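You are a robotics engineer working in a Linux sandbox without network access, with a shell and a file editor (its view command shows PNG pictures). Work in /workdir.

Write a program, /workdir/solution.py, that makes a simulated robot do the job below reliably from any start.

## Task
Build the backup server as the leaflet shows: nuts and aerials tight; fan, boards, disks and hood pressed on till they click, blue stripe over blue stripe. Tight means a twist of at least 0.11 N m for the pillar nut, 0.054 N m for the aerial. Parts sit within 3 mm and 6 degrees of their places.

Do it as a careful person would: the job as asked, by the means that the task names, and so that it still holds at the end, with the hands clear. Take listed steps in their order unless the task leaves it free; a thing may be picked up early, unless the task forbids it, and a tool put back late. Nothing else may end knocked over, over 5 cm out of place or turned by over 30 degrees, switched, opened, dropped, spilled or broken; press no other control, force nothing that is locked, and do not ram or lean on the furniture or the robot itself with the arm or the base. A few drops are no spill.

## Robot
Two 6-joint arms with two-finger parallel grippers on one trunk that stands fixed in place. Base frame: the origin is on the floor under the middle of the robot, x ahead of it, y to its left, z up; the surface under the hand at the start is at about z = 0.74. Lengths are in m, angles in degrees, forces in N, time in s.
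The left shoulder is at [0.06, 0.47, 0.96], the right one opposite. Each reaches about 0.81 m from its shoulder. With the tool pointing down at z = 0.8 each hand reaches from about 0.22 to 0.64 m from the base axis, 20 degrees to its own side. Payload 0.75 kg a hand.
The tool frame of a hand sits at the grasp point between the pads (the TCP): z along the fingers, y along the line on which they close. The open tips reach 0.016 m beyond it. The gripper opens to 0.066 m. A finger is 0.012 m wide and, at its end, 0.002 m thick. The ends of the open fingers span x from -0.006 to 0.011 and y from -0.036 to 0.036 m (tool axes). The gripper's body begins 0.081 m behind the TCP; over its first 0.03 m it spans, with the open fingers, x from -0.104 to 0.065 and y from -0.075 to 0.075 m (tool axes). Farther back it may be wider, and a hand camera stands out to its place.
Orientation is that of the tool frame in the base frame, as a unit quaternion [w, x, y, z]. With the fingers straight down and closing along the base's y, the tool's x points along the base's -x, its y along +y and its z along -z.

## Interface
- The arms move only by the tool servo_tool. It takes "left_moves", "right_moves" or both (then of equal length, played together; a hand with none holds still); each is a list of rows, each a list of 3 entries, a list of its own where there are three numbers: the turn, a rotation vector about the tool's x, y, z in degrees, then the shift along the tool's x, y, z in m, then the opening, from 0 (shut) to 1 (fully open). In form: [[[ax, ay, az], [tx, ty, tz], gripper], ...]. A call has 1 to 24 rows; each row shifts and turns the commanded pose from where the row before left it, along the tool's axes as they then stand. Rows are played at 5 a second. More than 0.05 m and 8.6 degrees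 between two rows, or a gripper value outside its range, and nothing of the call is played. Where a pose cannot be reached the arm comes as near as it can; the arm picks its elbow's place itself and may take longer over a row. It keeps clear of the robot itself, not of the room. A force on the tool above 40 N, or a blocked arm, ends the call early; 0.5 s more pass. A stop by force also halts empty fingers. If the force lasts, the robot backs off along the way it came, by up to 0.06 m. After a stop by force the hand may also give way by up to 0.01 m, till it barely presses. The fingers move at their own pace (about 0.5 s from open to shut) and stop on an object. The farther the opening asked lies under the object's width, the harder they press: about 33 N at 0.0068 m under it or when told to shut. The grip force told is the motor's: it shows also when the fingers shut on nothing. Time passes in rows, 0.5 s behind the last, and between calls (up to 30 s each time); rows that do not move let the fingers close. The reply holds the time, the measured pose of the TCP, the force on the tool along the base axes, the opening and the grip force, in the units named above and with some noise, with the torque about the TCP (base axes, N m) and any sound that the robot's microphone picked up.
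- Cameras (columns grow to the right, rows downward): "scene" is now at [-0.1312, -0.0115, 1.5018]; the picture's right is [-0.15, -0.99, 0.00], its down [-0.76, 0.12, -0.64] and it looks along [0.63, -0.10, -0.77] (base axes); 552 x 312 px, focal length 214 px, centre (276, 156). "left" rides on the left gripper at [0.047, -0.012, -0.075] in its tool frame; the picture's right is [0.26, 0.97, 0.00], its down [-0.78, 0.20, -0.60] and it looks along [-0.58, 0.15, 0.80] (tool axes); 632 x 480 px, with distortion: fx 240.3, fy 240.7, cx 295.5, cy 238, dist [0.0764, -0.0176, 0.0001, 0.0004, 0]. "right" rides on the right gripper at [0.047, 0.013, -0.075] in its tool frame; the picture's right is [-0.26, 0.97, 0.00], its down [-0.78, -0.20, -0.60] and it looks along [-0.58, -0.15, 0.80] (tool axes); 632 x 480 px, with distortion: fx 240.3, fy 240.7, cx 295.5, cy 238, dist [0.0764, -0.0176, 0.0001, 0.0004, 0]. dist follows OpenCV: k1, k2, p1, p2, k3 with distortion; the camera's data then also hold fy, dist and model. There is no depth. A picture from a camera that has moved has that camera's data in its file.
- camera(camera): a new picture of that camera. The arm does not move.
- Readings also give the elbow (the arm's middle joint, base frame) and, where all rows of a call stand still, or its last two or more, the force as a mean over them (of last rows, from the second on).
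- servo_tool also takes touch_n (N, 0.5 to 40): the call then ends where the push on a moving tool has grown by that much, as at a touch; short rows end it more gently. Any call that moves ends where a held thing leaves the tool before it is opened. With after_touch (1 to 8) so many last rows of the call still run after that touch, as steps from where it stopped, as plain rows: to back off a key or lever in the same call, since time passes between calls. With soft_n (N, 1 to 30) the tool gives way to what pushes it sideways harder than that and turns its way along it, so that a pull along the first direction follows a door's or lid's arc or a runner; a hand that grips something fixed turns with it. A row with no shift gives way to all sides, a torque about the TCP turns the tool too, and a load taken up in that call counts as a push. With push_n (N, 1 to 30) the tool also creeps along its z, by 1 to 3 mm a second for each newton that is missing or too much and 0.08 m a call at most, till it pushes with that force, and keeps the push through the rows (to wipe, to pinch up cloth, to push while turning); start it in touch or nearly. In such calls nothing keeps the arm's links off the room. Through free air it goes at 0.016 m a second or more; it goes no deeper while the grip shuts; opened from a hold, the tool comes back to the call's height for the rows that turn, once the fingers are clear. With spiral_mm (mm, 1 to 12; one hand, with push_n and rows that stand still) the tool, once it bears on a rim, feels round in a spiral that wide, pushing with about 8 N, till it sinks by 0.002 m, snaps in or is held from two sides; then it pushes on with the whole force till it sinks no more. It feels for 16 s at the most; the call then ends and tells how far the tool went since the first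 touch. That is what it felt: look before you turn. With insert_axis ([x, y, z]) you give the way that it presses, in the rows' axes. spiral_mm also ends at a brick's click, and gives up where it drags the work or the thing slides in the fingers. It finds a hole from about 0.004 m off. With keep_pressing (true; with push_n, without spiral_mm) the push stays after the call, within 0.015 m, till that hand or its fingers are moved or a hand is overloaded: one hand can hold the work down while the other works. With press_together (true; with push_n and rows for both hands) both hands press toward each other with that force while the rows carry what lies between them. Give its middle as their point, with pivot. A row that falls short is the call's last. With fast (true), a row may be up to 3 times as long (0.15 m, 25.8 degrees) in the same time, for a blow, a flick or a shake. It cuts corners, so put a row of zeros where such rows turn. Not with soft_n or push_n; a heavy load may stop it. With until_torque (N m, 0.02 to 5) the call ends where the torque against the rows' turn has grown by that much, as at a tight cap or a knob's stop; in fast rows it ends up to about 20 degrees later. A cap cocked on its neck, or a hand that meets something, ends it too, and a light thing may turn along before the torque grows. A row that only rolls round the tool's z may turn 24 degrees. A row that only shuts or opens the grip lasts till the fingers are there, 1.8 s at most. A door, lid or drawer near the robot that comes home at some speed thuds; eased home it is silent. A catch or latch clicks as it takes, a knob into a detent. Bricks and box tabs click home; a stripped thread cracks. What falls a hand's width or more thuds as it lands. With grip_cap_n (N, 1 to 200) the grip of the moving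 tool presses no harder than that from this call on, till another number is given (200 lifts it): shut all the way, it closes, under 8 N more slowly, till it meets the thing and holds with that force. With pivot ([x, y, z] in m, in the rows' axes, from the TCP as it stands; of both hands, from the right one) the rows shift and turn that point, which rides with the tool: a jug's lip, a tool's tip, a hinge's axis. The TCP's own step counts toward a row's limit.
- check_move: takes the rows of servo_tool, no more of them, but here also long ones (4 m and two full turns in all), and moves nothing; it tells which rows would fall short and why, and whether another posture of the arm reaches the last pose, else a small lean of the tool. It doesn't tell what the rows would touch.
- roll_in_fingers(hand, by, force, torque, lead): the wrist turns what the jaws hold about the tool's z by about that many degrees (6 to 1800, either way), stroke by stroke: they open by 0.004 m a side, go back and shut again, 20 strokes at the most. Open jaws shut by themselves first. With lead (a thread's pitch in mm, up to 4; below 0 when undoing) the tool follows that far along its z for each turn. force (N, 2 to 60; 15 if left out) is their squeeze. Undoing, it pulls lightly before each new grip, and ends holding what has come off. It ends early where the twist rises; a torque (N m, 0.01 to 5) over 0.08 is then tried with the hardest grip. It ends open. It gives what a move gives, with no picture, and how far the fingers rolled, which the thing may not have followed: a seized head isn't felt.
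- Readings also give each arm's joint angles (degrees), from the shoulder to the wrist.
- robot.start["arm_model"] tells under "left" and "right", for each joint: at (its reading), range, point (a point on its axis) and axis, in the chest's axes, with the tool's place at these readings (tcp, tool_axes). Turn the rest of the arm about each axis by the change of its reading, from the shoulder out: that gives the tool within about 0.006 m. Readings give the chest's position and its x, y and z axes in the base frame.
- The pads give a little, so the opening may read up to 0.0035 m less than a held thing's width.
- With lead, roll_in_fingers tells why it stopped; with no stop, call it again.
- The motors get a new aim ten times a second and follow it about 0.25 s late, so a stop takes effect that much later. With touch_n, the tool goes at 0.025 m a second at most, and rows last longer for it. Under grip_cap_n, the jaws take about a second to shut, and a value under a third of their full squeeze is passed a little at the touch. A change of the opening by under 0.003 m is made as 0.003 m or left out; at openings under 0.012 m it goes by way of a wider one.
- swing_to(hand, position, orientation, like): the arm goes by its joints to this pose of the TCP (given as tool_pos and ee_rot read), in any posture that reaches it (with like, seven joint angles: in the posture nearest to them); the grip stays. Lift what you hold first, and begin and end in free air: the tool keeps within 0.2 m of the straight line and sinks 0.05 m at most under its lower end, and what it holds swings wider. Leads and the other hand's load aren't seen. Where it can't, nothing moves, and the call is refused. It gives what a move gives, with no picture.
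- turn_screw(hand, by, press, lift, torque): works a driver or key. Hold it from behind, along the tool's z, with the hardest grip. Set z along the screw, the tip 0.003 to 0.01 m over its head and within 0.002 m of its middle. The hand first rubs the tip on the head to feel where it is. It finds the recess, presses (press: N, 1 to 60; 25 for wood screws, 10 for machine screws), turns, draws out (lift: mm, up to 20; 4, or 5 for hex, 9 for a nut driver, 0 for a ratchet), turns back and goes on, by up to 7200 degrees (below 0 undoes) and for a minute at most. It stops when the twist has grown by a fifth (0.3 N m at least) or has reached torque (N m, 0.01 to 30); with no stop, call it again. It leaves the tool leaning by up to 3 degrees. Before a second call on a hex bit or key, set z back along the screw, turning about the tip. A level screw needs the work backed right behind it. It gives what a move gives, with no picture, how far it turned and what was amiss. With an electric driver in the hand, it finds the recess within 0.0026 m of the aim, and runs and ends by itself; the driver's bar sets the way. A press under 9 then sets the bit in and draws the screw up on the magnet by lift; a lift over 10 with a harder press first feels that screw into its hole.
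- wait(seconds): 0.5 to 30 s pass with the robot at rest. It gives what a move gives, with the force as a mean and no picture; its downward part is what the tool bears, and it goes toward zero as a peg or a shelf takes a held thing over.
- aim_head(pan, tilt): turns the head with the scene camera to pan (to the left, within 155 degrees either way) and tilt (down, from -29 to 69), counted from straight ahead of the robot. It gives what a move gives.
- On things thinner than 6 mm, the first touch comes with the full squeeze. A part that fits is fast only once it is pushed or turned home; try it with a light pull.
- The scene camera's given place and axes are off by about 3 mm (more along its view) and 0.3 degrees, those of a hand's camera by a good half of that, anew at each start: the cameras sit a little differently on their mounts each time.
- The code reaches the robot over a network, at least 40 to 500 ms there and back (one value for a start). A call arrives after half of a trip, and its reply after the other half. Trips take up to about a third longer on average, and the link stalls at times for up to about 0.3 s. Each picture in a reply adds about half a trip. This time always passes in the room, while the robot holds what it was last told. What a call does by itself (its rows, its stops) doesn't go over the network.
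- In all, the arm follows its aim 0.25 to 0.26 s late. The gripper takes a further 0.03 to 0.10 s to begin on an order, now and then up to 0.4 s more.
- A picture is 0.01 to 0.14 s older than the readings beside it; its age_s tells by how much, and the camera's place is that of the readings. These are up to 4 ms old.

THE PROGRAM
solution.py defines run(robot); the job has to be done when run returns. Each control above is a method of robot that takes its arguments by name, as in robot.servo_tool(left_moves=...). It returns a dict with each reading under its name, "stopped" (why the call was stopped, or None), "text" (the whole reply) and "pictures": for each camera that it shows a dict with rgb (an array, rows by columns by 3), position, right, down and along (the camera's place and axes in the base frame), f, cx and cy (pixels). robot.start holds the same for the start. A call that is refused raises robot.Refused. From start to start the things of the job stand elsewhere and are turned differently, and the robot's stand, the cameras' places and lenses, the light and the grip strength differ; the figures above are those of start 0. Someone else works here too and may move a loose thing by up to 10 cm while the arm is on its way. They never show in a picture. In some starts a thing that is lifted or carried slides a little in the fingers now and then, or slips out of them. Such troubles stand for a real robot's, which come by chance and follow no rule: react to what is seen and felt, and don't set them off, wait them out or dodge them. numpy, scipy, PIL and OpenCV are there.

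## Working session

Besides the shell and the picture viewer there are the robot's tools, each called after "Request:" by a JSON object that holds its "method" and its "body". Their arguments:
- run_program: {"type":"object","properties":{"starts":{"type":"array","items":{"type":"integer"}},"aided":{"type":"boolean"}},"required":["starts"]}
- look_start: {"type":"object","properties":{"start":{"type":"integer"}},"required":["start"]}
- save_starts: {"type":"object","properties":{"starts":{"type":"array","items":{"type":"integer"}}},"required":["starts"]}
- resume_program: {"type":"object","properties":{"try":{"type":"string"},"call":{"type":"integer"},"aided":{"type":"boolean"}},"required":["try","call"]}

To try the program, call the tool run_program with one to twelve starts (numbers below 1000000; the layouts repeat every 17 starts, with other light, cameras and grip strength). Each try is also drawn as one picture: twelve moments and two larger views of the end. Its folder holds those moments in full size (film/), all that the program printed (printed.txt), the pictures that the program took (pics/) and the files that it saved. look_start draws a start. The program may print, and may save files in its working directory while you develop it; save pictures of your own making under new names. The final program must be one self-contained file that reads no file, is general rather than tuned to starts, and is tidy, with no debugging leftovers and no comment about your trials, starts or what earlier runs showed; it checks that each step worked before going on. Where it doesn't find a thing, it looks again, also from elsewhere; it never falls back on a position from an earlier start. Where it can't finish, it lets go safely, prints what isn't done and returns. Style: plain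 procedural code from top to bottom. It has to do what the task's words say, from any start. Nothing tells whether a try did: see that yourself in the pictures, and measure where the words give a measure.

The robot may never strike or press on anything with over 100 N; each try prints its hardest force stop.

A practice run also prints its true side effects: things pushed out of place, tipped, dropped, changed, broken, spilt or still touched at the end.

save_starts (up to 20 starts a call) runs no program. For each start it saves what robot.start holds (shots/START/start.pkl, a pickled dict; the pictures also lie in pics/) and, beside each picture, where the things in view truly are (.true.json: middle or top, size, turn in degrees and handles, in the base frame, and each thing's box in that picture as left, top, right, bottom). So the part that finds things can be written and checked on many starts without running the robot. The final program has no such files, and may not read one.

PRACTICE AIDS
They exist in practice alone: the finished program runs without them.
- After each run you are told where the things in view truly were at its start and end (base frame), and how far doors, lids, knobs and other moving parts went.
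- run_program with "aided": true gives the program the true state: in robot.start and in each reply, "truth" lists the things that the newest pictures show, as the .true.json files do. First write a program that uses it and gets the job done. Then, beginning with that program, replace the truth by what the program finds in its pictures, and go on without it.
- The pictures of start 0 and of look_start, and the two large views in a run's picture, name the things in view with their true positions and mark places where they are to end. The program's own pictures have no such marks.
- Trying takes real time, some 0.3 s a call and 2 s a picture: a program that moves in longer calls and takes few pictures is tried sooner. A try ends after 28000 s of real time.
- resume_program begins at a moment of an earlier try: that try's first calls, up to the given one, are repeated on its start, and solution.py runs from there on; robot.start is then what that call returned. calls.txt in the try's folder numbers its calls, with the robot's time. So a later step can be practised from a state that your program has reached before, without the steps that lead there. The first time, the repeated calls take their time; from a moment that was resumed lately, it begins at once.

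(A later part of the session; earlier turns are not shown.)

```bash
cd /workdir; sed -n 128,152p src/47_search.py; cat src/35_world.py src/40_arms.py
```

```text
        return 1.0
    points = apply(eye @ pose_of(name), np.outer(np.linspace(0.1, 0.9, 12), shape_of(name)["high"] * Z)[:, None] + 2 * MM * circle(4))
    points = points.reshape(-1, 3)
    (depth, there, _), (behind, gone, _) = (cast(points / points[:, 2:], bodies_in(view, but), eye[:3, 2]) for but in (None, name))
    seen, there, gone = tint(sample(view["image"], project(view, points)[None])[0] / view["gain"]), tint(there), tint(gone)
    shares = ((seen - gone) * (there - gone)).sum(1) / np.maximum(norm(there - gone), 0.1) ** 2
    votes = np.sign(shares - (0.25 if kind_of(name) == "nut" else 0.5)) * (norm(there - gone) > 0.6)
    return np.clip(2.5 * votes[depth < behind].sum() / max((depth < behind).sum(), 8), 0, 1)


def stored_in(holder):
    return [part for part in STORES if STORES[part][0] == holder and part not in SESSION["origins"]]


def lay(name, place, rest, shifts, turns):
    """Notes a thing as resting on the table; a holder is noted with its parts."""
    rolls = kind_of(name) in RODS and rest[2, 2] < 0.9
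    note(name, None, place @ rest,
         spread_about(inverse(rest), (shifts, shifts, 7 if rolls else 0.2), (0.1, 15 if rolls else 0.1, turns)))
    for part in stored_in(name):
        note(part, name, STORES[part][1], spread((0.5, 0.5, 0.2), 1.0))


def on_top(name, place, rest):
    """The place, lifted till the thing lies on what is there."""


# ---------------------------------------------------------------- what is known of the room

# Hands, cameras and things hang in one tree of frames. One Kalman filter holds the doubt about all of them,
# and about the offsets of the joints, by which a hand truly lies some degrees from where it is read.

MOUNTS = {"left": from_twist(np.array([0.04705, -0.01249, -0.07465, -0.54422, -0.41868, 1.26413])),
          "right": from_twist(np.array([0.04719, 0.01224, -0.07577, -0.44837, -0.58196, 1.75971]))}
STATES = [hand + part for hand in HANDS for part in ("", " joints", " camera")] + list(THINGS)
SLOT = {name: slice(6 * i, 6 * i + 6) for i, name in enumerate(STATES)}
DOUBT = np.zeros((6 * len(STATES), 6 * len(STATES)))
NODES = {}


def spread(shifts, turns):
    """The covariance of a twist, from its deviations in mm and degrees."""
    return np.diag(np.r_[np.ones(3) * shifts * MM, np.ones(3) * turns * DEG] ** 2)


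def spread_about(centre, shifts, turns):
    """The same, where the deviations are given along and about the axes of the frame `centre`."""
    return adjoint(centre) @ spread(shifts, turns) @ adjoint(centre).T


WOBBLE = spread(0.9, 0.3)
MOUNT_DOUBT = spread((1.2, 1.2, 2.3), 0.22)
OFFSETS_DOUBT = np.diag((np.array([1.2, 0.5, 0.5, 2.5, 2.0, 2.5]) * DEG) ** 2)


def note(name, parent, pose, doubt):
    """Starts afresh with a thing that lies at `pose` in its parent's frame."""
    NODES[name] = dict(parent=parent, pose=pose)
    DOUBT[SLOT[name]] = DOUBT[:, SLOT[name]] = 0
    loosen(name, doubt)


def loosen(name, doubt):
    DOUBT[SLOT[name], SLOT[name]] += doubt


def pose_of(name):
    if name is None:
        return np.eye(4)
    node = NODES[name]
    if name in HANDS:
        return tool_pose(name, node["joints"] + node["offsets"]) @ node["pose"]
    return pose_of(node["parent"]) @ node["pose"]


def between(base, name):
    return inverse(pose_of(base)) @ pose_of(name)


def sway(name):
    """How the filter's states move a frame, as a twist in that frame."""
    slope = np.zeros((6, len(DOUBT)))
    if name is None:
        return slope
    node = NODES[name]
    if name in HANDS:
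        slope[:, SLOT[name + " joints"]] = np.kron(np.eye(2), pose_of(name)[:3, :3].T) @ jacobian(name, node["joints"] + node["offsets"])
    else:
        slope = adjoint(inverse(node["pose"])) @ sway(node["parent"])
    slope[:, SLOT[name]] += np.eye(6)
    return slope


def sway_between(base, name):
    return sway(name) - adjoint(between(name, base)) @ sway(base)


def doubt_between(base, name):
    slope = sway_between(base, name)
    return slope @ DOUBT @ slope.T


def learn(base, name, told, pull):
    """Takes in a measure of one frame from another: its information matrix, and that times the twist measured."""
    slope = sway_between(base, name)
    gain = DOUBT @ slope.T @ np.linalg.inv(np.eye(6) + told @ slope @ DOUBT @ slope.T)
    change = gain @ pull
    DOUBT[:] -= gain @ told @ slope @ DOUBT
    DOUBT[:] = (DOUBT + DOUBT.T) / 2
    for key, node in NODES.items():
        node["pose"] = node["pose"] @ from_twist(change[SLOT[key]])
    for hand in HANDS:
        NODES[hand]["offsets"] = NODES[hand]["offsets"] + change[SLOT[hand + " joints"]]


def insist(base, name, pose, doubt):
    """Takes in that a thing lies at `pose` in the frame of `base`, give or take `doubt`."""
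    told = np.linalg.inv(doubt)
    learn(base, name, told, told @ to_twist(between(name, base) @ pose))


def attach(name, parent):
    """From now on the thing moves with this parent."""
    change = np.eye(len(DOUBT))
    change[SLOT[name]] = sway_between(parent, name)
    DOUBT[:] = change @ DOUBT @ change.T
    NODES[name].update(pose=between(parent, name), parent=parent)


def reframe(name, offset):
    """Moves a thing's frame by this offset, with its doubt."""
    change = np.eye(len(DOUBT))
    change[SLOT[name], SLOT[name]] = adjoint(inverse(offset))
    DOUBT[:] = change @ DOUBT @ change.T
    NODES[name]["pose"] = NODES[name]["pose"] @ offset


def rides_on(name, base):
    return name == base or (name in NODES and rides_on(NODES[name]["parent"], base))


def root_of(name):
    """The thing that this one rides on and that itself stands on the table or is in a hand."""
    parent = NODES[name]["parent"]
    return root_of(parent) if parent in THINGS else name


def in_place(name):
    return name in NODES and NODES[name]["parent"] == SEATS[name][0]


def held_by(hand):
    return next((name for name in THINGS if name in NODES and NODES[name]["parent"] == hand), None)


def holder_of(name):
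    return next((hand for hand in HANDS if held_by(hand) == name), None)


def other(hand):
    return HANDS[1 - HANDS.index(hand)]


def stand_at(hand, joints):
    """Notes new joint readings. The farther the hand has gone, the less its small stray is still the same."""
    node = NODES[hand]
    gone = norm(to_twist(inverse(tool_pose(hand, node["joints"])) @ tool_pose(hand, joints)) * (1, 1, 1, 0.12, 0.12, 0.12))
    kept = np.exp(-(gone / 0.2) ** 1.5)
    DOUBT[SLOT[hand]] *= kept
    DOUBT[:, SLOT[hand]] *= kept
    loosen(hand, (1 - kept ** 2) * WOBBLE)
    node.update(joints=joints, pose=from_twist(kept * to_twist(node["pose"])))


def readings_for(hand, pose, pivot=np.zeros(3)):
    """The joint readings at which the hand truly has this pose (or these poses)."""
    return joints_for(hand, within_reach(hand, pose @ inverse(NODES[hand]["pose"]), pivot)) - NODES[hand]["offsets"]


def beliefs():
    return {name: dict(node) for name, node in NODES.items()}, DOUBT.copy()


def believe(nodes, doubt):
    NODES.clear()
    NODES.update({name: dict(node) for name, node in nodes.items()})
    DOUBT[:] = doubt


def note_hands():
    NODES.clear()
    for hand in HANDS:
        note(hand, None, np.eye(4), WOBBLE)
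        note(hand + " camera", hand, MOUNTS[hand], MOUNT_DOUBT)
        NODES[hand].update(joints=np.zeros(6), offsets=np.zeros(6))
        DOUBT[SLOT[hand + " joints"]] = DOUBT[:, SLOT[hand + " joints"]] = 0
        loosen(hand + " joints", OFFSETS_DOUBT)


# ---------------------------------------------------------------- moving the arms

# The joints sag under gravity and have a dead band, so each aim is set beyond its goal by both.
SAG = np.array([[0, 0, 0], [-2.5, -2.1, -0.55], [0, -2.0, -0.5], [0, 0, -2.6], [0, 0, -2.6], [0, 0, 0]]) * DEG
DEAD_BAND = np.array([0.32, 0.15, 0.35, 0.1, 0.07, 0.26]) * DEG
BAND_PER_SAG = np.array([0, 0.55, 0, 0, 0, 0])
FULL_WIDTH = 0.066
LEVERS = np.array([1, 1, 1, 0.05, 0.05, 0.05])

ARMS = {}
SESSION = {}


class Trouble(Exception):
    """A step did not go as it should."""


class OutOfReach(Trouble):
    """A step cannot be done where things now stand."""


def lose(name):
    """Breaks off the step, so that this thing and what it stands on are looked for before the next try."""
    SESSION["astray"] |= {name, root_of(name) if name in NODES else name}
    raise Trouble("the " + name + " is not where it was")


def listen(reply):
    SESSION["heard"] += "".join(line for line in reply.get("text", "").splitlines() if "heard" in line)
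    return reply


def take_readings(reply):
    for hand in HANDS:
        joints = np.delete(reply[hand + "_joint angles"], 2) * DEG * JOINT_SIGNS[hand]
        slope = jacobian(hand, joints)[:3] * 0.035 * DEG
        gap = reply[hand + "_tool_pos"] - tool_pose(hand, joints)[:3, 3]
        joints += slope.T @ np.linalg.solve(slope @ slope.T + (0.08 * MM) ** 2 * np.eye(3), gap) * 0.035 * DEG
        ARMS[hand].update(joints=joints, width=reply[hand + "_width"], squeeze=reply[hand + "_grasp_force"],
                          force=np.array(reply[hand + "_wrist_force"]), torque=np.array(reply[hand + "_wrist_torque"]))
        stand_at(hand, joints)
    return listen(reply)


def sag(hand, joints):
    frames = joint_frames(hand, joints)
    elbow, wrist, tcp = frames[2][:3, 3], frames[3][:3, 3], apply(frames[5], HAND_LENGTH * Z)
    links = np.array([elbow - SHOULDERS[hand], wrist - elbow, tcp - wrist])
    axes = np.array([T[:3, :3] @ axis for T, axis in zip(frames, JOINT_AXES)])
    return (SAG * (axes @ np.cross(links, -Z).T)).sum(1)


def yielding(hand, joints, wrench):
    """How far the aims must lie beyond the joints for the tool to exert this force and torque."""
    return jacobian(hand, joints).T @ wrench / STIFFNESS


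def on_part(hand, joints, force):
    """The wrench at the TCP that puts this force on the middle of the held part."""
    held = held_by(hand)
    lever = tool_pose(hand, joints)[:3, :3] @ NODES[held]["pose"][:3, 3] if held else np.zeros(3)
    return np.r_[force, np.cross(lever, force)]


def lead(hand, joints, ways):
    """How far each aim must lie beyond its joint to move it this way (-1 or 1), or to leave it at rest (0)."""
    droop = sag(hand, joints) + yielding(hand, joints, on_part(hand, joints, ARMS[hand]["load"] * Z))
    low, high = ARMS[hand]["slack"] + ARMS[hand]["drift"] + droop + np.outer((-1, 1), DEAD_BAND + BAND_PER_SAG * np.abs(droop))
    return (high + low) / 2 + ways * np.maximum(high - low, 0) / 2


def check_hold(hand, stopped):
    name = held_by(hand)
    if name and ("left the tool" in (stopped or "") or ARMS[hand]["width"] < 0.2 * ARMS[hand]["grip"]["width"]):
        ARMS[hand]["load"] = 0.0
        pose = pose_of(name)
        del NODES[name]
        if name == "case":
            note(name, None, flat(pose[0, 3], pose[1, 3], heading(pose)), creep(8, 4))
        lose(name)


def play(hand, rows, aim):
    """Plays rows that end at these joint aims. Gives the reason if the hand was stopped on the way."""
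    stopped = None
    while rows and not stopped:
        stopped = take_readings(SESSION["robot"].servo_tool(**{hand + "_moves": rows[:24]}))["stopped"]
        rows = rows[24:]
    ARMS[hand]["aim"] = aim
    if stopped:
        hold_still(hand)
    check_hold(hand, stopped)
    return stopped


def opening_rows(hand, width):
    """The row that brings the fingers to this width while the hand stands still."""
    if width is None:
        return []
    ARMS[hand]["opening"] = float(np.clip(width / FULL_WIDTH, 0, 1))
    return [[[0, 0, 0], [0, 0, 0], ARMS[hand]["opening"]]]


def set_width(hand, width):
    play(hand, opening_rows(hand, width) * 2, ARMS[hand]["aim"])


def send(hand, aims):
    """Leads the hand through these joint aims."""
    rows = []
    for last, aim in zip([ARMS[hand]["aim"]] + aims, aims):
        whole = to_twist(inverse(tool_pose(hand, last)) @ tool_pose(hand, aim))
        count = 1 + int(max(norm(whole[:3]) / 0.045, norm(whole[3:]) / (8 * DEG), np.abs(aim - last).max() / (9 * DEG)))
        poses = [tool_pose(hand, joints) for joints in np.linspace(last, aim, count + 1)]
        steps = [to_twist(inverse(a) @ b) for a, b in zip(poses, poses[1:])]
        rows += [[(step[3:] / DEG).tolist(), step[:3].tolist(), ARMS[hand]["opening"]] for step in steps]
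    return play(hand, rows, aims[-1])


def roll(hand, angle, width=None):
    """Turns the last joint alone to this angle, after bringing the fingers to this width."""
    aim, rows = ARMS[hand]["aim"], opening_rows(hand, width)
    count = 1 + int(abs(angle - aim[5]) / (23 * DEG))
    rows += [[[0, 0, (angle - aim[5]) / count / DEG], [0, 0, 0], ARMS[hand]["opening"]]] * count
    return play(hand, rows, np.r_[aim[:5], angle])


def ways_between(hand, start, goal):
    return np.sign(goal - start) * (np.abs(goal - start) * norm(jacobian(hand, start).T * LEVERS) > 0.2 * MM)


def aims_between(hand, start, goal, rows):
    """Aims that ease the joints from one posture to another, and rest there for a row."""
    ways = ways_between(hand, start, goal)
    shares = (1 - np.cos(np.linspace(0.5 if rows > 3 else 1.5, np.pi, rows + 1)[1:])) / 2
    return [joints + lead(hand, joints, ways) for joints in start + np.outer(np.r_[shares, 1], goal - start)]


def glide(hand, goal, rows, push=0.0):
    """Moves straight to these joint readings, at the end pushing down with this force if something is in the way."""
    aims = aims_between(hand, ARMS[hand]["joints"], goal, rows)
    if push:
        aims[-1:] = [aims[-1] + yielding(hand, goal, on_part(hand, goal, -push * Z)) * share for share in (0.4, 0.8, 1, 1)]
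    return send(hand, aims)


def relax(hand):
    glide(hand, ARMS[hand]["joints"], 1)


def move(hand, stops, pace=0.03, free=True):
    """Moves by way of these joint readings, with this many metres to a row. In free air it learns from its misses."""
    arm, aims = ARMS[hand], []
    for start, goal in zip([arm["joints"]] + stops, stops):
        way = max(norm(jacobian(hand, (start + goal) / 2)[:3] @ (goal - start)), np.abs(goal - start).max() * 0.3)
        arm["drift"] *= 0.85 * np.exp(-way / 0.1)
        aims += aims_between(hand, start, goal, 2 + int(way / pace))
    if send(hand, aims):
        raise Trouble("the " + hand + " hand met something")
    if free:
        ways, short = ways_between(hand, start, goal), np.clip(goal - arm["joints"], -0.6 * DEG, 0.6 * DEG)
        arm["slack"] += np.where([ways < 0, ways > 0], 0.12 * short, 0.04 * short * np.abs(ways))
        arm["drift"] += 0.4 * short * np.abs(ways)


def settle(hand, goal, tolerance=0.8 * MM, free=True):
    """Brings the joint readings to the goal."""
    for allowed in tolerance * np.linspace(1, 2, 7):
        if norm(jacobian(hand, goal) @ (goal - ARMS[hand]["joints"]) * LEVERS) > allowed:
            move(hand, [goal], 6 * MM, free)


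def aim_anew(hand, aim):
    """Sets the joints' aims outright: the sum of many rows strays from them, and a stop loses track of them."""
    pose = tool_pose(hand, aim)
    x, y, z, w = Rotation.from_matrix(pose[:3, :3]).as_quat()
    like = np.insert(aim * JOINT_SIGNS[hand] / DEG, 2, 0)
    try:
        take_readings(SESSION["robot"].swing_to(hand=hand, position=pose[:3, 3].tolist(), orientation=[w, x, y, z], like=like.tolist()))
    except SESSION["robot"].Refused:
        pass
    ARMS[hand]["aim"] = aim


def hold_still(hand):
    aim_anew(hand, ARMS[hand]["joints"] + lead(hand, ARMS[hand]["joints"], 0))


def wake_arms(robot):
    SESSION.update(robot=robot, heard="", astray=set(), dim=set(), origins={}, misses=[])
    note_hands()
    for hand in HANDS:
        ARMS[hand] = dict(opening=1.0, load=0.0, slack=np.zeros((2, 6)), drift=np.zeros(6))
    take_readings(robot.start)
    for hand in HANDS:
        hold_still(hand)
```

```bash
cd /workdir; cat src/55_case.py src/60_handling.py src/65_ways.py
```

```text
# ---------------------------------------------------------------- planning where the case is worked on

# What it costs to change the grip on a part by setting it down, and to slide the case once more.
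HOP_TOLLS = {"aerial": 2.5, "hood": 30, "wireless card": 30, "memory": 30, "disk": 30}
SLIDE_TOLL = 0.8


def in_case(name):
    """A part's seat in the case's frame."""
    return np.eye(4) if name == "case" else in_case(SEATS[name][0]) @ SEATS[name][1]


def reach_costs(poses, hand, tools):
    """For each pose of the case, how hard it is for a hand to reach the best of these poses over it."""
    wrists = [poses[:, :3, :3] @ apply(tool, -HAND_LENGTH * Z) + poses[:, :3, 3] for tool in tools]
    spare = 0.588 - norm(np.array(wrists) - SHOULDERS[hand]).min(0)
    return np.where(spare > -0.017, 0.5 * np.maximum(1 - spare / 0.025, 0) ** 2 + np.maximum(-spare, 0) / 0.002, 30)


def work_costs(poses, names):
    """For each pose of the case, how hard it is to fit these parts there, going by the arms' reach."""
    total = np.zeros(len(poses))
    for name in names:
        kind = kind_of(name)
        grips, seats = GRIPS[kind], above(in_case(name), HEADROOM.get(kind, 10) * MM) @ seat_turns(name)[::2 if kind in RODS else 1]
        now, toll = picking_costs(name)[1].min(0), HOP_TOLLS.get(kind, 1.2)
        if now.min() > 1.5 and kind in RODS and pose_of(name)[2, 3] < TABLE_Z + 0.01:
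            total += 5 * np.maximum(1 - footprint_room("case", poses, distance_from(covered(name, 0))) / 0.06, 0)
        now = np.minimum(now, np.minimum(toll + now.min(1, keepdims=True), toll + 1.3))
        total += np.min([now[h, i:i + 2].min() + 2 * np.sin(grips[i]["lean"] * DEG) ** 2 + reach_costs(poses, hand, seats @ grips[i]["pose"])
                         for i in range(0, len(grips), 2) if grips[i]["fits"] for h, hand in enumerate(HANDS)], axis=0)
        if kind == "aerial":
            total += np.min([reach_costs(poses, hand, seats[:1] @ grips[0]["pose"]) for hand in HANDS], axis=0)
    return total


def movable_parts():
    """The small parts that lie loose on the table and are not hard to pick up."""
    return [name for name in SEATS if name not in LARGE and NODES[name]["parent"] is None and picking_costs(name)[1].min() < 1.5]


def blocked(case, name):
    """True if something would be in the way of fitting a part once the case stands at this pose."""
    costs = fitting_costs_at(case, name)
    return not np.isfinite((costs + picking_costs(name)[1].min(0) if kind_of(name) in EDGE_ON else costs).min())


def best_stand(poses, scores, names):
    """The number of the best pose for the case, counting the parts that could not be fitted there."""
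    tried = {}
    while len(tried) < 25 and scores.min() < min(tried.values(), default=np.inf):
        best = scores.argmin()
        tried[best] = scores[best] + sum(6 * 0.8 ** i * blocked(poses[best], name) for i, name in enumerate(names))
        scores = np.where(np.abs((poses - poses[best]) * (0.1, 0.1, 0, 1)).max((1, 2)) < 0.012, np.inf, scores)
    return min(tried, key=tried.get)


def plan_case_path(names, stay_toll=-SLIDE_TOLL):
    """The poses through which to slide the case to the best place for fitting these parts."""
    start, first, loose = pose_of("case"), (36, 28, 0), movable_parts()
    grid = np.stack(np.meshgrid(start[0, 3] + np.arange(-36, 17) * 0.008, start[1, 3] + np.arange(-28, 29) * 0.008,
                                heading(start) + np.arange(72) * 5 * DEG, indexing="ij"), -1)
    poses = frame(turn(Z, grid[..., 2]), np.concatenate([grid[..., :2], np.full_like(grid[..., 2:], TABLE_Z)], -1))
    gaps = footprint_room("case", poses, room_map(["case"] + loose + list(HANDS), 0.012))
    tolls = np.where(gaps >= np.clip(gaps[first], 0.001, 0.006), 0.03 + 0.2 * np.maximum(1 - gaps / 0.016, 0) ** 2, np.inf)
    tolls[[0, -1]] = tolls[:, [0, -1]] = np.inf
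    in_way, free = np.zeros(tolls.shape), np.isfinite(tolls)
    for name in loose:
        in_way[free] += footprint_room("case", poses[free], np.where(covered(name, 0.016), 0.0, 1.0)) == 0
    tolls += 0.02 * in_way
    spent, before = np.full(tolls.shape, np.inf), None
    spent[first] = 0
    moves = [(axis, way) for axis in range(3) for way in SIDES]
    while not np.array_equal(spent, before):
        before = spent
        for axis, way in moves:
            spent = np.minimum(spent, np.roll(spent, way, axis) + tolls * (1.5 if axis == 2 else 1))
    open_nodes = np.argwhere(np.isfinite(spent))
    index = tuple(open_nodes.T)
    scores = spent[index] + 0.7 * in_way[index] + 10 * np.minimum(tolls[index], 0.25) + work_costs(poses[index], names)
    scores += np.where(spent[index] == 0, stay_toll, max(stay_toll, 0) * (spent[index] < 0.1))
    path = [open_nodes[best_stand(poses[index], scores, names)]]
    while spent[tuple(path[0])] > 0:
        around = [(path[0] + way * np.eye(3, dtype=int)[axis]) % spent.shape for axis, way in moves]
        path.insert(0, min(around, key=lambda node: spent[tuple(node)]))
    path = grid[tuple(np.array(path).T)]
    path[:, 2] = np.unwrap(path[:, 2])
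    for _ in range(6):
        path[1:-1] = (path[:-2] + 2 * path[1:-1] + path[2:]) / 4
    return np.array([flat(*node) for node in path])


def room_beside(path):
    """For each cell of the table, how far it is from the way of the case."""
    return distance_from(np.any([covered("case", 0, pose) for pose in path], axis=0))


def fitting_costs_at(case, name):
    """The costs of fitting a part once the case stands at this pose."""
    here, NODES["case"]["pose"] = NODES["case"]["pose"], case
    costs = fitting_costs(name)
    NODES["case"]["pose"] = here
    return costs


def case_grip_costs(path):
    """The cost of each grip of each hand on the case along this path; endless where a fitted part is in the way."""
    grips = GRIPS["case"]
    free = unblocked("case") & [(grip["pads"][2, 3] > 0.1) == in_place("hood") for grip in grips]
    costs = grip_costs("case", path, free) + [np.sin(grip["lean"] * DEG) ** 2 for grip in grips]
    return costs + np.array([[np.inf if held_by(hand) else 0] for hand in HANDS])


# ---------------------------------------------------------------- taking and leaving

# The case is drawn with most of its weight taken off the table. The waist is soft, so its aim goes ahead.
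DRAWING_HEIGHT, WAIST_LEAD = 5 * MM, 4 * DEG


def reach_for(hand, pose, pivot=np.zeros(3)):
    joints = readings_for(hand, pose, pivot)
    if joint_room(joints) < -4 * DEG:
        raise OutOfReach("a place is beyond the " + hand + " hand's reach")
    return joints


def holding(hand, pose):
    """The joint readings at which the held part has this pose."""
    in_hand = NODES[held_by(hand)]["pose"]
    return reach_for(hand, pose @ inverse(in_hand), in_hand[:3, 3])


def close_on(hand, name, grip):
    """Shuts the fingers, and breaks off if what they meet is not as wide as this grip should be."""
    set_width(hand, 0)
    if not max(0.2 * grip["width"], grip["width"] - 4.5 * MM) < ARMS[hand]["width"] < grip["width"] + 2.5 * MM:
        set_width(hand, max(grip["opening"], ARMS[hand]["width"] + 6 * MM))
        grip["cost"] += 0.3
        SESSION["misses"].append((name, pose_of(name)[:3, 3]))
        lose(name)


def roomy_opening(name, tool, grip):
    """The opening that keeps the fingers farthest from both the thing and its neighbours."""
    if name == "case" or abs(tool[2, 1]) > 0.05:
        return grip["opening"]
    widths = np.minimum(grip["opening"] + np.arange(0, 11, 2) * MM, FULL_WIDTH)
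    return max(widths, key=lambda width: min(clearance(above(tool, 2 * MM), hand_balls(width), [name], table=False), (width - grip["width"]) / 2))


def height_to_clear(name, tool, width):
    """How far the hand must be over its grip to be clear of everything, should it stray sideways."""
    heights = np.arange(15, 91, 3) * MM
    strays = frame(p=heights[:, None, None] * Z + 6 * MM * circle(6))
    clear = clearance(strays @ tool, hand_balls(width), table=False).min(1) > 5 * MM
    return heights[clear.argmax()] if clear.any() else 0.045


def pick(hand, name, stance, grip):
    """Closes the hand on a thing."""
    offset = inverse(pose_of(name)) @ stance
    tool = offset @ grip["pose"]
    opening = roomy_opening(name, pose_of(name) @ tool, grip)
    height = height_to_clear(name, pose_of(name) @ tool, opening)
    park(other(hand))
    set_width(hand, opening)
    travel(hand, raised(hand, reach_for(hand, pose_of(name) @ tool), height + 0.025))
    loosen(root_of(name), creep(0.5, 0.3))
    look_round(look(hand, name), root_of(name))
    move(hand, [raised(hand, reach_for(hand, pose_of(name) @ tool), height)], 8 * MM)
    look(hand, name)
    goal = reach_for(hand, pose_of(name) @ tool)
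    settle(hand, raised(hand, goal, height), 2.5 * MM)
    move(hand, [goal], 6 * MM, free=False)
    if norm(jacobian(hand, goal)[:3] @ (goal - ARMS[hand]["joints"])) > 7 * MM:
        grip["cost"] += 0.5
        raise Trouble("the fingers do not get round the " + name)
    settle(hand, goal, 0.9 * MM if kind_of(name) in RODS else 1.3 * MM)
    close_on(hand, name, grip)
    SESSION["origins"][name] = dict(NODES[name])
    reframe(name, offset)
    attach(name, hand)
    loosen(name, spread_about(grip["pads"], (0.7, 1.5, 0.7), (2, 0.8 if stance[2, 2] > 0.99 else 2, 2)))
    insist(hand, name, inverse(grip["pose"]), spread_about(grip["pads"], (30, 0.15, 30), (0.5, 60, 0.5)))
    ARMS[hand].update(grip=grip, load=WEIGHTS.get(kind_of(name), 0.0))
    SESSION["dim"].discard(name)


def on_table(name, shifts):
    """Takes in that a thing stands flat on the table."""
    pose = pose_of(name)
    insist(None, name, flat(pose[0, 3], pose[1, 3], heading(pose)), spread((300, 300, shifts), (0.1, 0.1, 300)))


def let_go(hand, parent):
    """Opens the hand and leaves the part with this parent."""
    relax(hand)
    attach(held_by(hand), parent)
    ARMS[hand]["load"] = 0.0
    set_width(hand, ARMS[hand]["grip"]["opening"])


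def back_off(hand, name):
    """Lifts the open hand clear of a part."""
    top, tips = apply(pose_of(name), balls_of(name)[:, :3])[:, 2].max(), apply(pose_of(hand), TIP)[2]
    rise(hand, max(0.04, top - tips + 0.01))


def leave(hand, target):
    """Takes the held thing straight to this place on the table and lets it go there."""
    name, goal = held_by(hand), holding(hand, above(target, 4 * MM))
    move(hand, [goal], 6 * MM)
    settle(hand, goal, 1.5 * MM)
    glide(hand, holding(hand, above(target, -2 * MM)), 6)
    let_go(hand, None)
    loosen(name, spread(1.5, 3))
    if target[2, 2] > 0.99:
        on_table(name, 0.3)
    back_off(hand, name)
    look(hand, name)


def put(hand, target):
    travel(hand, raised(hand, holding(hand, target), 0.03))
    look_round(look(hand))
    leave(hand, target)


def square_up(hand):
    """Presses the lower edge of the held card on the table. That sets it level and tells how far it has slid."""
    name = held_by(hand)
    poses, tolls = (v.reshape(-1, *v.shape[2:]) for v in resting_places(name, room_map([name])))
    costs = grip_costs(name, poses, [grip is ARMS[hand]["grip"] for grip in GRIPS[kind_of(name)]])[:, HANDS.index(hand)].min(1)
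    target = poses[(costs + tolls + norm(poses[:, :2, 3] - pose_of(name)[:2, 3])).argmin()]
    travel(hand, raised(hand, holding(hand, target), 0.025))
    for height in np.arange(15, -6, -5) * MM:
        if pose_of(name)[2, 3] - TABLE_Z < height + 8 * MM or height > 14 * MM:
            glide(hand, holding(hand, above(target, height)), 3)
    for force in (12, 20, 2):
        glide(hand, holding(hand, above(target, pose_of(name)[2, 3] - TABLE_Z)), 2, force)
    loosen(name, spread((0.1, 0.1, 10), 0.1))
    insist(None, name, above(pose_of(name), TABLE_Z - pose_of(name)[2, 3]), spread((300, 300, 0.3), 300))


def release_case(hand):
    """Lets the case down where it is."""
    pose = pose_of("case")
    ARMS[hand]["load"] = 0.0
    glide(hand, readings_for(hand, flat(pose[0, 3], pose[1, 3], heading(pose)) @ ARMS[hand]["grip"]["pose"]), 6)
    let_go(hand, None)
    loosen("case", spread(3.0, 2.5))
    on_table("case", 0.2)
    rise(hand, 0.05)
    look(hand, "case")


def draw_case(path):
    """Draws the case along these poses, as far as one hold allows. Gives the rest of the path."""
    gain = np.arange(len(path))[:, None, None] - 8 * np.maximum.accumulate(case_grip_costs(path), 0)
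    if not np.isfinite(gain[1:].max()):
        raise Trouble("the case is out of reach")
    last, h, g = np.unravel_index(gain[1:].argmax(), gain[1:].shape)
    hand, grip, ahead = HANDS[h], GRIPS["case"][g], np.zeros(6)
    pick(hand, "case", pose_of("case"), grip)
    ARMS[hand]["load"] = 5.0 if abs(grip["pads"][:2, 3]).max() < 0.05 else 3.0
    for step in list(range(3, last - 1, 5)) + [last + 1] * 2:
        goal = readings_for(hand, above(path[step], DRAWING_HEIGHT) @ grip["pose"])
        glide(hand, goal + ahead, 8)
        loosen("case", spread_about(grip["pads"], 1.5, 2.5))
        look(hand, "case")
        ahead[0] = np.clip(ahead[0] + 0.7 * (goal - ARMS[hand]["joints"])[0], -WAIST_LEAD, WAIST_LEAD)
        if norm(path[step][:3, 3] - pose_of("case")[:3, 3]) > 0.05:
            grip["cost"] += 0.3
            release_case(hand)
            return None
    release_case(hand)
    return path[last + 1:]


# ---------------------------------------------------------------- bringing things to where they are needed

def hop(name, fitting, room=None):
    """Takes a part and, unless that grip serves to fit it, sets it down where a better one is to be had."""
    stance, hand, grip, target = next_hop(name, fitting, room)
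    if held_by(hand) != name:
        pick(hand, name, stance, grip)
        rise(hand, 0.03)
        look(hand)
    if target is not None:
        put(hand, target)


def set_down(name):
    hop(name, fitting_costs(name), room_map([name]))


def shifts_of(neighbour, name):
    """The small shifts open to a part's neighbour: what it then costs to take the part, the hand, the grip and the place."""
    here, options = pose_of(neighbour), []
    shifts = frame(p=np.vstack([0.02 * circle(12), 0.035 * circle(12)]))
    targets = (shifts[:, None] @ here @ spin(Z, np.array([-10, 0, 10]) * DEG)).reshape(-1, 4, 4)
    targets = targets[footprint_room(neighbour, targets, room_map([neighbour])) > 6 * MM]
    for target in targets:
        costs = grip_costs(neighbour, np.array([here, target]), unblocked(neighbour)).max(0)
        NODES[neighbour]["pose"] = target
        h, g = np.unravel_index(costs.argmin(), costs.shape)
        options.append((picking_costs(name)[1].min() + 0.2 * costs.min(), HANDS[h], GRIPS[kind_of(neighbour)][g], target))
        NODES[neighbour]["pose"] = here
    return options


def make_room(name):
    """Where the fingers hardly get at a part, shifts what hems it in."""
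    options = [option + (thing,) for thing in ("peg holder", "hood", "fan", "heat sink")
               if thing in NODES and NODES[thing]["parent"] is None and not rides_on(name, thing) and thing not in SESSION["origins"]
               and shape_gaps(shape_of(thing), between(thing, name)[None, :3, 3], 0)[0] < 0.08 for option in shifts_of(thing, name)]
    cost, hand, grip, target, thing = min(options, key=lambda option: option[0], default=[np.inf] * 5)
    if cost < picking_costs(name)[1].min() - 0.5:
        pick(hand, thing, pose_of(thing), grip)
        leave(hand, target)


def askew(hand):
    """True if the held part needs a new grip: it has slid between the pads, or the fingertips would touch down before it."""
    name, grip = held_by(hand), ARMS[hand]["grip"]
    off = to_twist(inverse(grip["pads"]) @ grip["pose"] @ NODES[name]["pose"] @ grip["pads"])
    shifts, turns = (2.5 * MM, 4 * DEG) if kind_of(name) in RODS else (6 * MM, 10 * DEG)
    loose = name in ("heat sink", "fan") and abs(off[2]) > shifts
    deep = name == "processor" and apply(between(name, hand), FINGER_BALLS[:, :3])[:, 2].min() < -1.1 * MM
    return kind_of(name) not in EDGE_ON + LARGE and (abs(off[0]) > shifts or abs(off[4]) > turns or loose or deep)


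def fetch(name):
    """Takes a part in a grip that serves to fit it. Gives the hand."""
    for hand in HANDS:
        if held_by(hand) not in (None, name):
            set_down(held_by(hand))
    if picking_costs(name)[1].min() > 1.8:
        make_room(name)
    for _ in range(7):
        hop(name, fitting_costs(name))
        hand = holder_of(name)
        if hand and askew(hand):
            set_down(name)
        elif hand:
            return hand
    raise Trouble("the " + name + " does not come to hand")


def clear_way(path):
    """Moves the parts that lie in the way of the case."""
    beside, now = room_beside(path), room_beside(path[:1])
    held = [name for name in map(held_by, HANDS) if name and name != "hood" and kind_of(name) not in EDGE_ON]
    for name in held + sorted(movable_parts(), key=lambda name: kind_of(name) in RODS):
        gap, start = (footprint_room(name, pose_of(name), room) for room in (beside, now))
        if name in held or gap < min(0.012, start - 0.002):
            hop(name, fitting_costs_at(path[-1], name), np.minimum(beside - 0.008, room_map([name])))


def bring_case(names, stay_toll=-SLIDE_TOLL):
    """Draws the case to where these parts can be fitted."""
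    for _ in range(5):
        path = plan_case_path(names, stay_toll)
        if len(path) > 1:
            clear_way(path)
        while path is not None and len(path) > 1:
            path = draw_case(path)
        if path is not None:
            return
        stay_toll = -SLIDE_TOLL
    raise Trouble("the case does not come along")
```

```bash
cd /workdir; cat src/25_parts.py src/42_room.py; cat exp/dev.py; cat res.sh lg.sh
```

```text
# ---------------------------------------------------------------- the parts, in mm, from the middle of their underside

SIDES = (-1, 1)


def case_solids():
    solids = block(0, 0, 98.5, 73.5, 2.3, 8.7, "black") + fence(0, 0, 94.6, 69.6, 2.2, 8.7, 21.3, "black")
    solids += block(0, 0, 92.4, 67.4, 8, 12.3, "board", 0) + block(0, -73.5, 30, 0.2, 5, 8.5, "blue")
    solids += block(-33, 0, 22.15, 22.15, 12.3, 16.9, "black") + block(-33, 0, 15.15, 15.15, 16.8, 17, "gold")
    for i in SIDES:
        for j in SIDES:
            solids += block(-33 + i * 20.9, j * 16.2, 1.25, 6, 17, 19.9, "black", 0)
            solids += block(-33 + i * 16.2, j * 20.9, 6, 1.25, 17, 19.9, "black", 0)
        solids += rod(-33, i * 44, 4.3, 12.3, 21.6, "brass", 0) + rod(-33, i * 44, 1.6, 21.6, 32.6, "steel")
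    solids += fence(-68.1, -55, 17.85, 4.85, 2.55, 12.3, 19.5, "blue")
    for memory, disk in ((-79, 45), (13, 77)):
        solids += fence(memory, 0, 4.8, 37.7, 2.5, 12.3, 19.5, "white") + fence(disk, 0, 7.85, 53.2, 2.5, 12.3, 29.5, "black")
    return solids


def hood_solids():
    solids = block(0, 0, 98.5, 73.5, 0, 86, "hood") + block(0, 0, 39.15, 7.1, 86, 103.4, "grey")
    for i in SIDES:
        solids += rod(i * 75, 52, 5, 86, 88.9, "brass", 0.4) + rod(i * 75, 52, 2.7, 88.9, 94.9, "brass")
    for x in np.linspace(-81.8, -16.75, 16):
        solids += block(x, -38.5, 1.05, 20.85, 86, 86.05, "grey", 0.25)
    return solids


def sink_solids():
    solids = block(0, 0, 23.2, 23.8, 0, 22, "fins")
    for x in np.linspace(-22.3, 22.3, 13):
        solids += block(x, 0, 0.9, 23.8, 22, 22.3, "steel", 0.15)
    for j in SIDES:
        solids += block(0, j * 24.7, 23, 0.8, 22.3, 25.9, "steel") + block(0, j * 37.6, 7.65, 14, 0, 4, "steel")
        solids += rod(0, j * 44, 2.85, 4, 4.05, "grey")
    return solids


def card_holder_solids():
    solids = block(0, 0, 45, 132.5, 0, 14, "wood") + fence(0, -112.6, 20, 6.6, 4, 14, 20.6, "wood")
    for i in SIDES:
        solids += fence(i * 22.2, -49.2, 6.6, 40.15, 4, 14, 20.6, "wood") + fence(i * 22.2, 68.3, 9.5, 55.1, 4, 14, 27.3, "wood")
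    return solids


def peg_holder_solids():
    return (block(0, 0, 115, 25, 0, 14, "wood") + block(-87, 0, 12, 12, 14, 22, "wood", 0)
            + [s for x in (-39.5, 5.5, 50.5, 95.5) for s in rod(x, 0, 1.7, 14, 22, "wood", 0)])


def memory_solids():
    return block(0, 0, 0.85, 35, 0, 30, "green") + [s for y in (-25.7, -8.57, 8.57, 25.7)
                                                    for s in block(0, y, 2.1, 6.45, 7.2, 26.9, "chip")]


SHAPES = {kind: make_shape(solids) for kind, solids in {
    "case": case_solids(),
    "shaded case": (block(0, 0, 98.5, 73.5, 2.3, 8.7, "dark") + block(0, 0, 94.6, 69.6, 8.7, 21.3, "dark")
                    + block(0, -73.5, 30, 0.2, 5, 8.5, "blue")),
    "hood": hood_solids(),
    "heat sink": sink_solids(),
    "card holder": card_holder_solids(),
    "peg holder": peg_holder_solids(),
    "memory": memory_solids(),
    "processor": block(0, 0, 19, 19, 0.4, 1, "board") + block(0, 0, 16, 16, 1, 4.7, "lid"),
    "fan": block(0, 0, 23, 23, 0, 12, "grey") + rod(0, 0, 20.9, 12, 12.05, "red", 0.5),
    "nut": rod(0, 0, 4.5, 0.2, 22.5, "brass") + rod(0, 0, 7.4, 22.5, 33.6, "brass"),
    "wireless card": block(0, 0, 15, 0.8, 0, 32, "azure") + block(0, 0, 11.2, 1.8, 7, 28.5, "steel"),
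    "disk": block(0, 0, 5, 50, 0, 70, "steel") + block(0, 0, 5.05, 40.5, 52.7, 64.1, "red", 0.5),
    "aerial": rod(0, 0, 6.8, 0, 20.5, "black") + rod(0, 0, 6.25, 20.5, 84.3, "black", taper=0.63),
}.items()}


def at(x, y, z):
    return shift(x * MM, y * MM, z * MM)


# Where the holders keep their parts, and where the leaflet puts each part: (on what, where).
STORES = {
    "processor": ("peg holder", at(-87.3, 0, 21.2)),
    "aerial 1": ("peg holder", at(50.5, 0, 14)),
    "aerial 2": ("peg holder", at(95.5, 0, 14)),
    "wireless card": ("card holder", at(0, -112.5, 13.6)),
    "memory 1": ("card holder", at(-22.2, -49.1, 13.6)),
    "memory 2": ("card holder", at(22.2, -49.1, 13.6)),
    "disk 1": ("card holder", at(-22.2, 68.5, 13.4)),
    "disk 2": ("card holder", at(22.2, 68.5, 13.4)),
}
SEATS = {
    "processor": ("case", at(-33, 0, 17)),
    "heat sink": ("case", at(-33, 0, 22)),
    "nut 1": ("case", at(-33, -44, 26)),
    "nut 2": ("case", at(-33, 44, 26)),
    "fan": ("heat sink", at(0, 0, 22.3)),
    "wireless card": ("case", at(-68.05, -55, 12.4)),
    "memory 1": ("case", at(-79, 0, 12.4)),
    "memory 2": ("case", at(13, 0, 12.4)),
    "disk 1": ("case", at(45, 0, 12.4)),
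    "disk 2": ("case", at(77, 0, 12.4)),
    "hood": ("case", at(0, 0, 10.4)),
    "aerial 1": ("hood", at(-75, 52, 88.9)),
    "aerial 2": ("hood", at(75, 52, 88.9)),
}
RODS = ("nut", "aerial")
EDGE_ON = ("wireless card", "memory", "disk", "case")
HOLDERS = ("card holder", "peg holder")
LARGE = ("case", "hood") + HOLDERS
THINGS = ("case",) + HOLDERS + tuple(SEATS)


def kind_of(name):
    return name.rstrip(" 12")


def shape_of(name):
    return SHAPES[kind_of(name)]


# ---------------------------------------------------------------- room to move

DECK_FRONT, DECK_TOP = 0.185, 0.836
TIP = np.array([3.3, 0, 16.66]) * MM


def finger_balls():
    """Points on a finger with its pad in y = 0, each with the margin that it is to keep."""
    shares = np.array([0, 0.04, 0.09, 0.15, 0.22, 0.3, 0.4, 0.52, 0.65, 0.8, 1])[:, None]
    edges = (((8.6, 0), (25.5, 1)), ((-1.9, 0), (-24, 5)), ((8.6, 2), (21, 30)), ((-1.9, 2), (-22, 30)), ((3.3, 2), (0, 30)),
             ((3.3, 0), (0, 0)))
    balls = [np.array([*tip, 16.7, 0]) + shares * (np.array([*root, -45, 2]) - [*tip, 16.7, 0]) for tip, root in edges]
    return np.vstack(balls + [(x, y, z, 7) for x in (-22, 0, 24) for y in (8, 24) for z in (-51, -64, -77)]) * MM


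def body_balls():
    """The rail of the fingers, the camera before it, the block behind it, and the wrist."""
    rail = [(x, y, -95, 16) for x in (-14, 0, 14) for y in np.linspace(-64, 64, 9)]
    camera = [(x, y, -84, 13) for x in (38, 54) for y in (-13, 13)]
    block = [(x, y, z, 16) for x in (-93, -74, -55) for y in (-15, 0, 15) for z in (-95, -114)]
    return np.array(rail + camera + block + [(0, 0, -130, 40), (0, 0, -165, 48), (0, 0, -200, 55)], float) * MM


FINGER_BALLS, BODY_BALLS = finger_balls(), body_balls()


def hand_balls(width):
    return np.vstack([(FINGER_BALLS + (0, width / 2, 0, 0)) * (1, side, 1, 1) for side in SIDES] + [BODY_BALLS])


def balls_of(name):
    """Points all over a thing, in its own frame."""
    shape = shape_of(name)
    if "balls" not in shape:
        points = np.vstack([shape["points"]] + [solid_corners(solid) for solid in shape["solids"]])
        pitch = norm(shape["high"] - shape["low"]) / 22
        points = points[np.unique(np.round(points / pitch), axis=0, return_index=True)[1]]
        shape["balls"] = np.c_[points, np.zeros(len(points))]
    return shape["balls"]


def moved_balls(pose, balls):
    return np.c_[apply(pose, balls[:, :3]), balls[:, 3]]


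def shape_gaps(shape, points, within):
    """How far points lie outside a shape; exact only where that is less than `within`."""
    gaps = np.maximum(shape["low"] - points, points - shape["high"]).max(-1)
    near = gaps < within
    gaps[near] = np.maximum.reduceat(points[near] @ shape["planes"][:, :3].T + shape["planes"][:, 3], shape["first"], axis=1).min(1)
    return gaps


def clearance(poses, balls, but=(), table=True, enough=0.03):
    """For each pose, the least gap between these balls and the room, leaving out some things and what rides on them."""
    points = np.einsum("...ij,bj->...bi", poses[..., :3, :3], balls[:, :3]) + poses[..., None, :3, 3]
    x, z = points[..., 0], points[..., 2]
    gaps = np.minimum(np.maximum(x - DECK_FRONT, z - DECK_TOP), 0.8 * (SESSION.get("far", 1) - x) + 0.55 * (z - TABLE_Z))
    gaps = np.minimum(gaps, z - TABLE_Z) if table else gaps
    for name in THINGS:
        if name in NODES and not any(rides_on(name, other) for other in but):
            gaps = np.minimum(gaps, shape_gaps(shape_of(name), apply(inverse(pose_of(name)), points), enough + balls[:, 3]))
    return np.minimum((gaps - balls[:, 3]).min(-1), enough)


def moving_balls(hand):
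    """The hand as it is now, with what it holds."""
    held = held_by(hand)
    return np.vstack([hand_balls(ARMS[hand]["width"])] + ([moved_balls(NODES[held]["pose"], balls_of(held))] if held else []))


def true_poses(hand, readings):
    return np.array([tool_pose(hand, joints + NODES[hand]["offsets"]) for joints in readings]) @ NODES[hand]["pose"]


def raised(hand, joints, height):
    """The posture in which the hand is this much higher, drawn back toward its shoulder as far as its reach demands."""
    pose = tool_pose(hand, joints)
    back = unit((SHOULDERS[hand] - pose[:3, 3]) * (1, 1, 0))
    options = joints_for(hand, frame(p=height * Z + np.outer(np.arange(0, 0.15, 0.005), back)) @ pose)
    options[:, 5] = joints[5] + wrap(options[:, 5] - joints[5])
    return np.clip(options[np.minimum(joint_room(options), 0).argmax()], JOINT_LOW, JOINT_HIGH)


def gap_to_other(hand, poses):
    """For each of these poses of a hand, how far it is from the other hand."""
    own, far = (np.vstack([hand_balls(ARMS[one]["width"])[:-len(BODY_BALLS):7], BODY_BALLS]) for one in (hand, other(hand)))
    tools = inverse(pose_of(other(hand))) @ poses
    return np.array([(cdist(apply(tool, own[:, :3]), far[:, :3]) - own[:, 3:] - far[:, 3]).min() for tool in tools])


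def path_clearance(hand, stops):
    """The least room that a hand and its load have on the way through these joint readings."""
    readings = [joints for a, b in zip(stops, stops[1:]) for joints in np.linspace(a, b, 3 + int(np.abs(b - a).max() / (2.5 * DEG)))]
    poses = true_poses(hand, readings)
    return min(clearance(poses, moving_balls(hand), [hand]).min(), gap_to_other(hand, poses).min() - 0.015)


def travel(hand, goal):
    """Up, across and down to these joint readings, clear of all that is known; a load is carried no higher than needed."""
    start, balls = ARMS[hand]["joints"], moving_balls(hand)
    ends = true_poses(hand, [start, goal])
    lows = [(apply(pose, balls[:, :3])[:, 2] - balls[:, 3]).min() - TABLE_Z for pose in ends]
    legs = [[start, goal]] if norm(ends[0, :3, 3] - ends[1, :3, 3]) < 0.06 and np.abs(goal - start).max() < 0.5 else []
    legs += [[raised(hand, end, height - low) if low < height - 0.01 else end for end, low in zip((start, goal), lows)]
             for height in ((0.035, 0.06, 0.09) if held_by(hand) else ()) + (0.13, 0.17, 0.21, 0.25, 0)]
    at_ends = min(path_clearance(hand, [end, end]) for end in (start, goal))
    wanted = min(at_ends - 0.2 * abs(at_ends) - 1 * MM, 0.02)
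    rooms = np.minimum([path_clearance(hand, [start] + leg + [goal]) for leg in legs], wanted)
    if rooms.max() < min(wanted, 0):
        raise OutOfReach("there is no free way for the " + hand + " hand")
    best = np.argmax((rooms >= min(wanted, 0)) + rooms + 0.2 * np.minimum([path_clearance(hand, leg) for leg in legs], 0.015))
    move(hand, [stop for stop in legs[best] if stop is not start and stop is not goal] + [goal])
    aim_anew(hand, ARMS[hand]["aim"])


def rise(hand, height):
    move(hand, [raised(hand, ARMS[hand]["joints"], height)], 6 * MM)


def park(hand):
    goal = joints_for(hand, frame(DOWN, (0.28, SHOULDERS[hand][1], 1.04)))
    if np.abs(goal - ARMS[hand]["joints"]).max() > 8 * DEG:
        travel(hand, goal)
# ---- development harness (not part of the final program)
import pickle, time, os
_LOG=[None]; _N=[0]; _TRUTH={}
KIND={'server case':'case','server hood':'hood','slotted holder':'card holder','peg holder':'peg holder','cooling fan':'fan','pillar nut':'nut','heat sink':'heat sink','processor':'processor','aerial':'aerial','hard disk':'disk','memory module':'memory','wireless card':'wireless card'}
np.set_printoptions(precision=2,suppress=True,linewidth=200)
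def log(*a):
    if _LOG[0] is None: _LOG[0]=open('log.txt','a')
    _LOG[0].write(' '.join(map(str,('[%d]'%_N[0],)+a))+'\n'); _LOG[0].flush()
def say(*a): log(*a); print(*a)
def tw(T): t=to_twist(T); return np.round(np.r_[t[:3]/MM,t[3:]/DEG],1)
class Spy:
    def __init__(s,r): s.r=r; s.start=r.start; s.Refused=r.Refused
    def __getattr__(s,k):
        def f(**kw):
            _N[0]+=1; rep=getattr(s.r,k)(**kw)
            if rep.get('truth') is not None and rep.get('pictures'): _TRUTH['now']=rep['truth']
            lines=[l for l in rep.get('text','').replace('. ','.\n').split('\n') if any(w in l.lower() for w in ('click','snap','thud','crack','sound','heard','left the','slid','slip'))]
            if rep.get('stopped') or lines: log('   <%s>'%k,rep.get('stopped'),lines)
            return rep
        return f
def save(tag):
    pickle.dump((NODES,DOUBT,ARMS,{k:v for k,v in SESSION.items() if k!='robot'},_N[0]),open('ck_%s.pkl'%tag.replace(' ','_'),'wb')); log('CHECKPOINT',tag,'call',_N[0])
def load(robot,path):
    n,d,a,s,c=pickle.load(open(path,'rb')); NODES.update(n); DOUBT[:]=d; ARMS.update(a)
    for h in HANDS:
        ARMS[h].setdefault('drift',np.zeros(6))
        if held_by(h): ARMS[h]['grip']=next(g for g in GRIPS[kind_of(held_by(h))] if np.allclose(g['pose'],ARMS[h]['grip']['pose']))
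    pass; SESSION.update(dict(astray=set(),dim=set(),origins={},misses=[]),**s); SESSION.update(robot=Spy(robot),heard=""); _N[0]=c
def truth(name):
    ts=[t for t in _TRUTH.get('now',[]) if KIND.get(t['name'])==kind_of(name)]
    if not ts or name not in NODES: return None
    c=apply(pose_of(name),(shape_of(name)['low']+shape_of(name)['high'])/2); t=min(ts,key=lambda t:norm(t['centre']-c))
    return 'true %s yaw %s tilt %s est-true %s'%(t['centre'],t['yaw'],t['tilt'],np.round((c-t['centre'])/MM,0))
_notice=notice; _take_view=take_view; _fit_thing=fit_thing; _LAST={}
def fit_thing(view,name,*a,**k):
    _LAST['fit']=f=_fit_thing(view,name,*a,**k); return f
def notice(view,name,*a,**k):
    r=_notice(view,name,*a,**k); f=_LAST['fit']
    if view.get('call')==_N[0] and not SESSION.get('quiet'):
        log('   see',name,bool(r),f and 'share %.2f n %d surprise %.1f %s'%(f['share'],len(f['edges']['points']),f['surprise'],np.round(np.r_[f['twist'][:3]/MM,f['twist'][3:]/DEG],1)))
        if f:
            im=view.setdefault('drawn',cv2.resize(view['rgb'][...,::-1],None,fx=2,fy=2,interpolation=cv2.INTER_CUBIC)); e=f['edges']
            for p,w in zip(project(view,apply(f['pose'],e['points'])),edge_misfit(view,e,f['pose'],1.0)[1]):
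                cv2.circle(im,tuple(int(v) for v in np.round((p+0.5)*16-4)),8,(0,255,0) if w>0.3 else (255,0,255),-1,cv2.LINE_AA,3)
            cv2.imwrite('see_%04d.jpg'%_N[0],im)
    return r
def take_view(hand):
    v=_take_view(hand); v['call']=_N[0]; return v
def state(h): a=ARMS[h]; return 'F %s T %s w %.1f sq %.0f'%(a['force'],a['torque'],a['width']/MM,a['squeeze'])
def _wrap(fname,after=None):
    f=globals()[fname]
    def g(*a,**k):
        d=lambda x: x if isinstance(x,str) else ('lean %s w %.0f at %s'%(x['lean'],x['width']/MM,np.round(x['pads'][:3,3]/MM)) if isinstance(x,dict) else (np.round(np.r_[x[:3,3]/MM,heading(x)/DEG,np.arccos(np.clip(x[2,2],-1,1))/DEG]).astype(int) if getattr(x,'shape',0)==(4,4) else (x if np.isscalar(x) else '.')))
        log(fname,*[d(x) for x in a]); t=time.time(); r=f(*a,**k)
        if after: log('  ',fname,'done %.0fs'%(time.time()-t),after(*a))
        return r
    globals()[fname]=g
_wrap('pick',lambda h,n,*a:(state(h),tw(NODES[n]['pose']@ARMS[h]['grip']['pose'])))
_wrap('put',lambda h,*a:state(h)); _wrap('let_go',lambda h,*a:state(h)); _wrap('plan_case_path',lambda *a:''); _wrap('next_hop',lambda *a:'')
_close_views=close_views
def close_views(n):
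    log('close_views',n,np.round((pose_of(n)@middle_of(n))[:3,3]/MM)); vs=_close_views(n)
    pickle.dump((n,beliefs(),{h:dict(ARMS[h]) for h in HANDS},{k:v for k,v in SESSION.items() if k!='robot'},[{k:v for k,v in w.items() if k in ('rgb','told','focal','centre','dist','gain','hand','width','joints','call')} for w in vs],_TRUTH.get('now')),open('close_%d.pkl'%_N[0],'wb')); return vs
_examine=examine
def examine(n,vs):
    SESSION['quiet']=True; t=time.time(); r=_examine(n,vs); SESSION['quiet']=False
    log('EXAMINED',n,r,'%.0fs'%(time.time()-t),'evidence %.2f'%evidence(n,vs),'tilt %.0f'%(np.arccos(pose_of(n)[2,2])/DEG),truth(n)); return r
#!/bin/bash
# res.sh RUN CK NAME : build a resume of one part from a checkpoint
echo "RES=('$1','$2','$3')" > exp/r0.py
python3 build.py exp/dev.py exp/fitlog.py exp/r0.py exp/r1.py
grep "CHECKPOINT ${2//_/ } " runs/$1/log.txt
#!/bin/bash
# lg.sh RUN from to [all]
f=$(ls -d runs/$1*)/log.txt
if [ -z "$4" ]; then
awk -F'[][]' -v a=$2 -v b=$3 '$2>=a && $2<=b' $f | grep -v "see .* share 0.[5-9].*surprise [0-2]" | grep -v "let_go\|next_hop\|plan_case_path \.\|step_back\|  roll " | sed 's/  */ /g; s/array(//g' | cut -c1-150
else awk -F'[][]' -v a=$2 -v b=$3 '$2>=a && $2<=b' $f | sed 's/  */ /g; s/array(//g' | cut -c1-150; fi
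```

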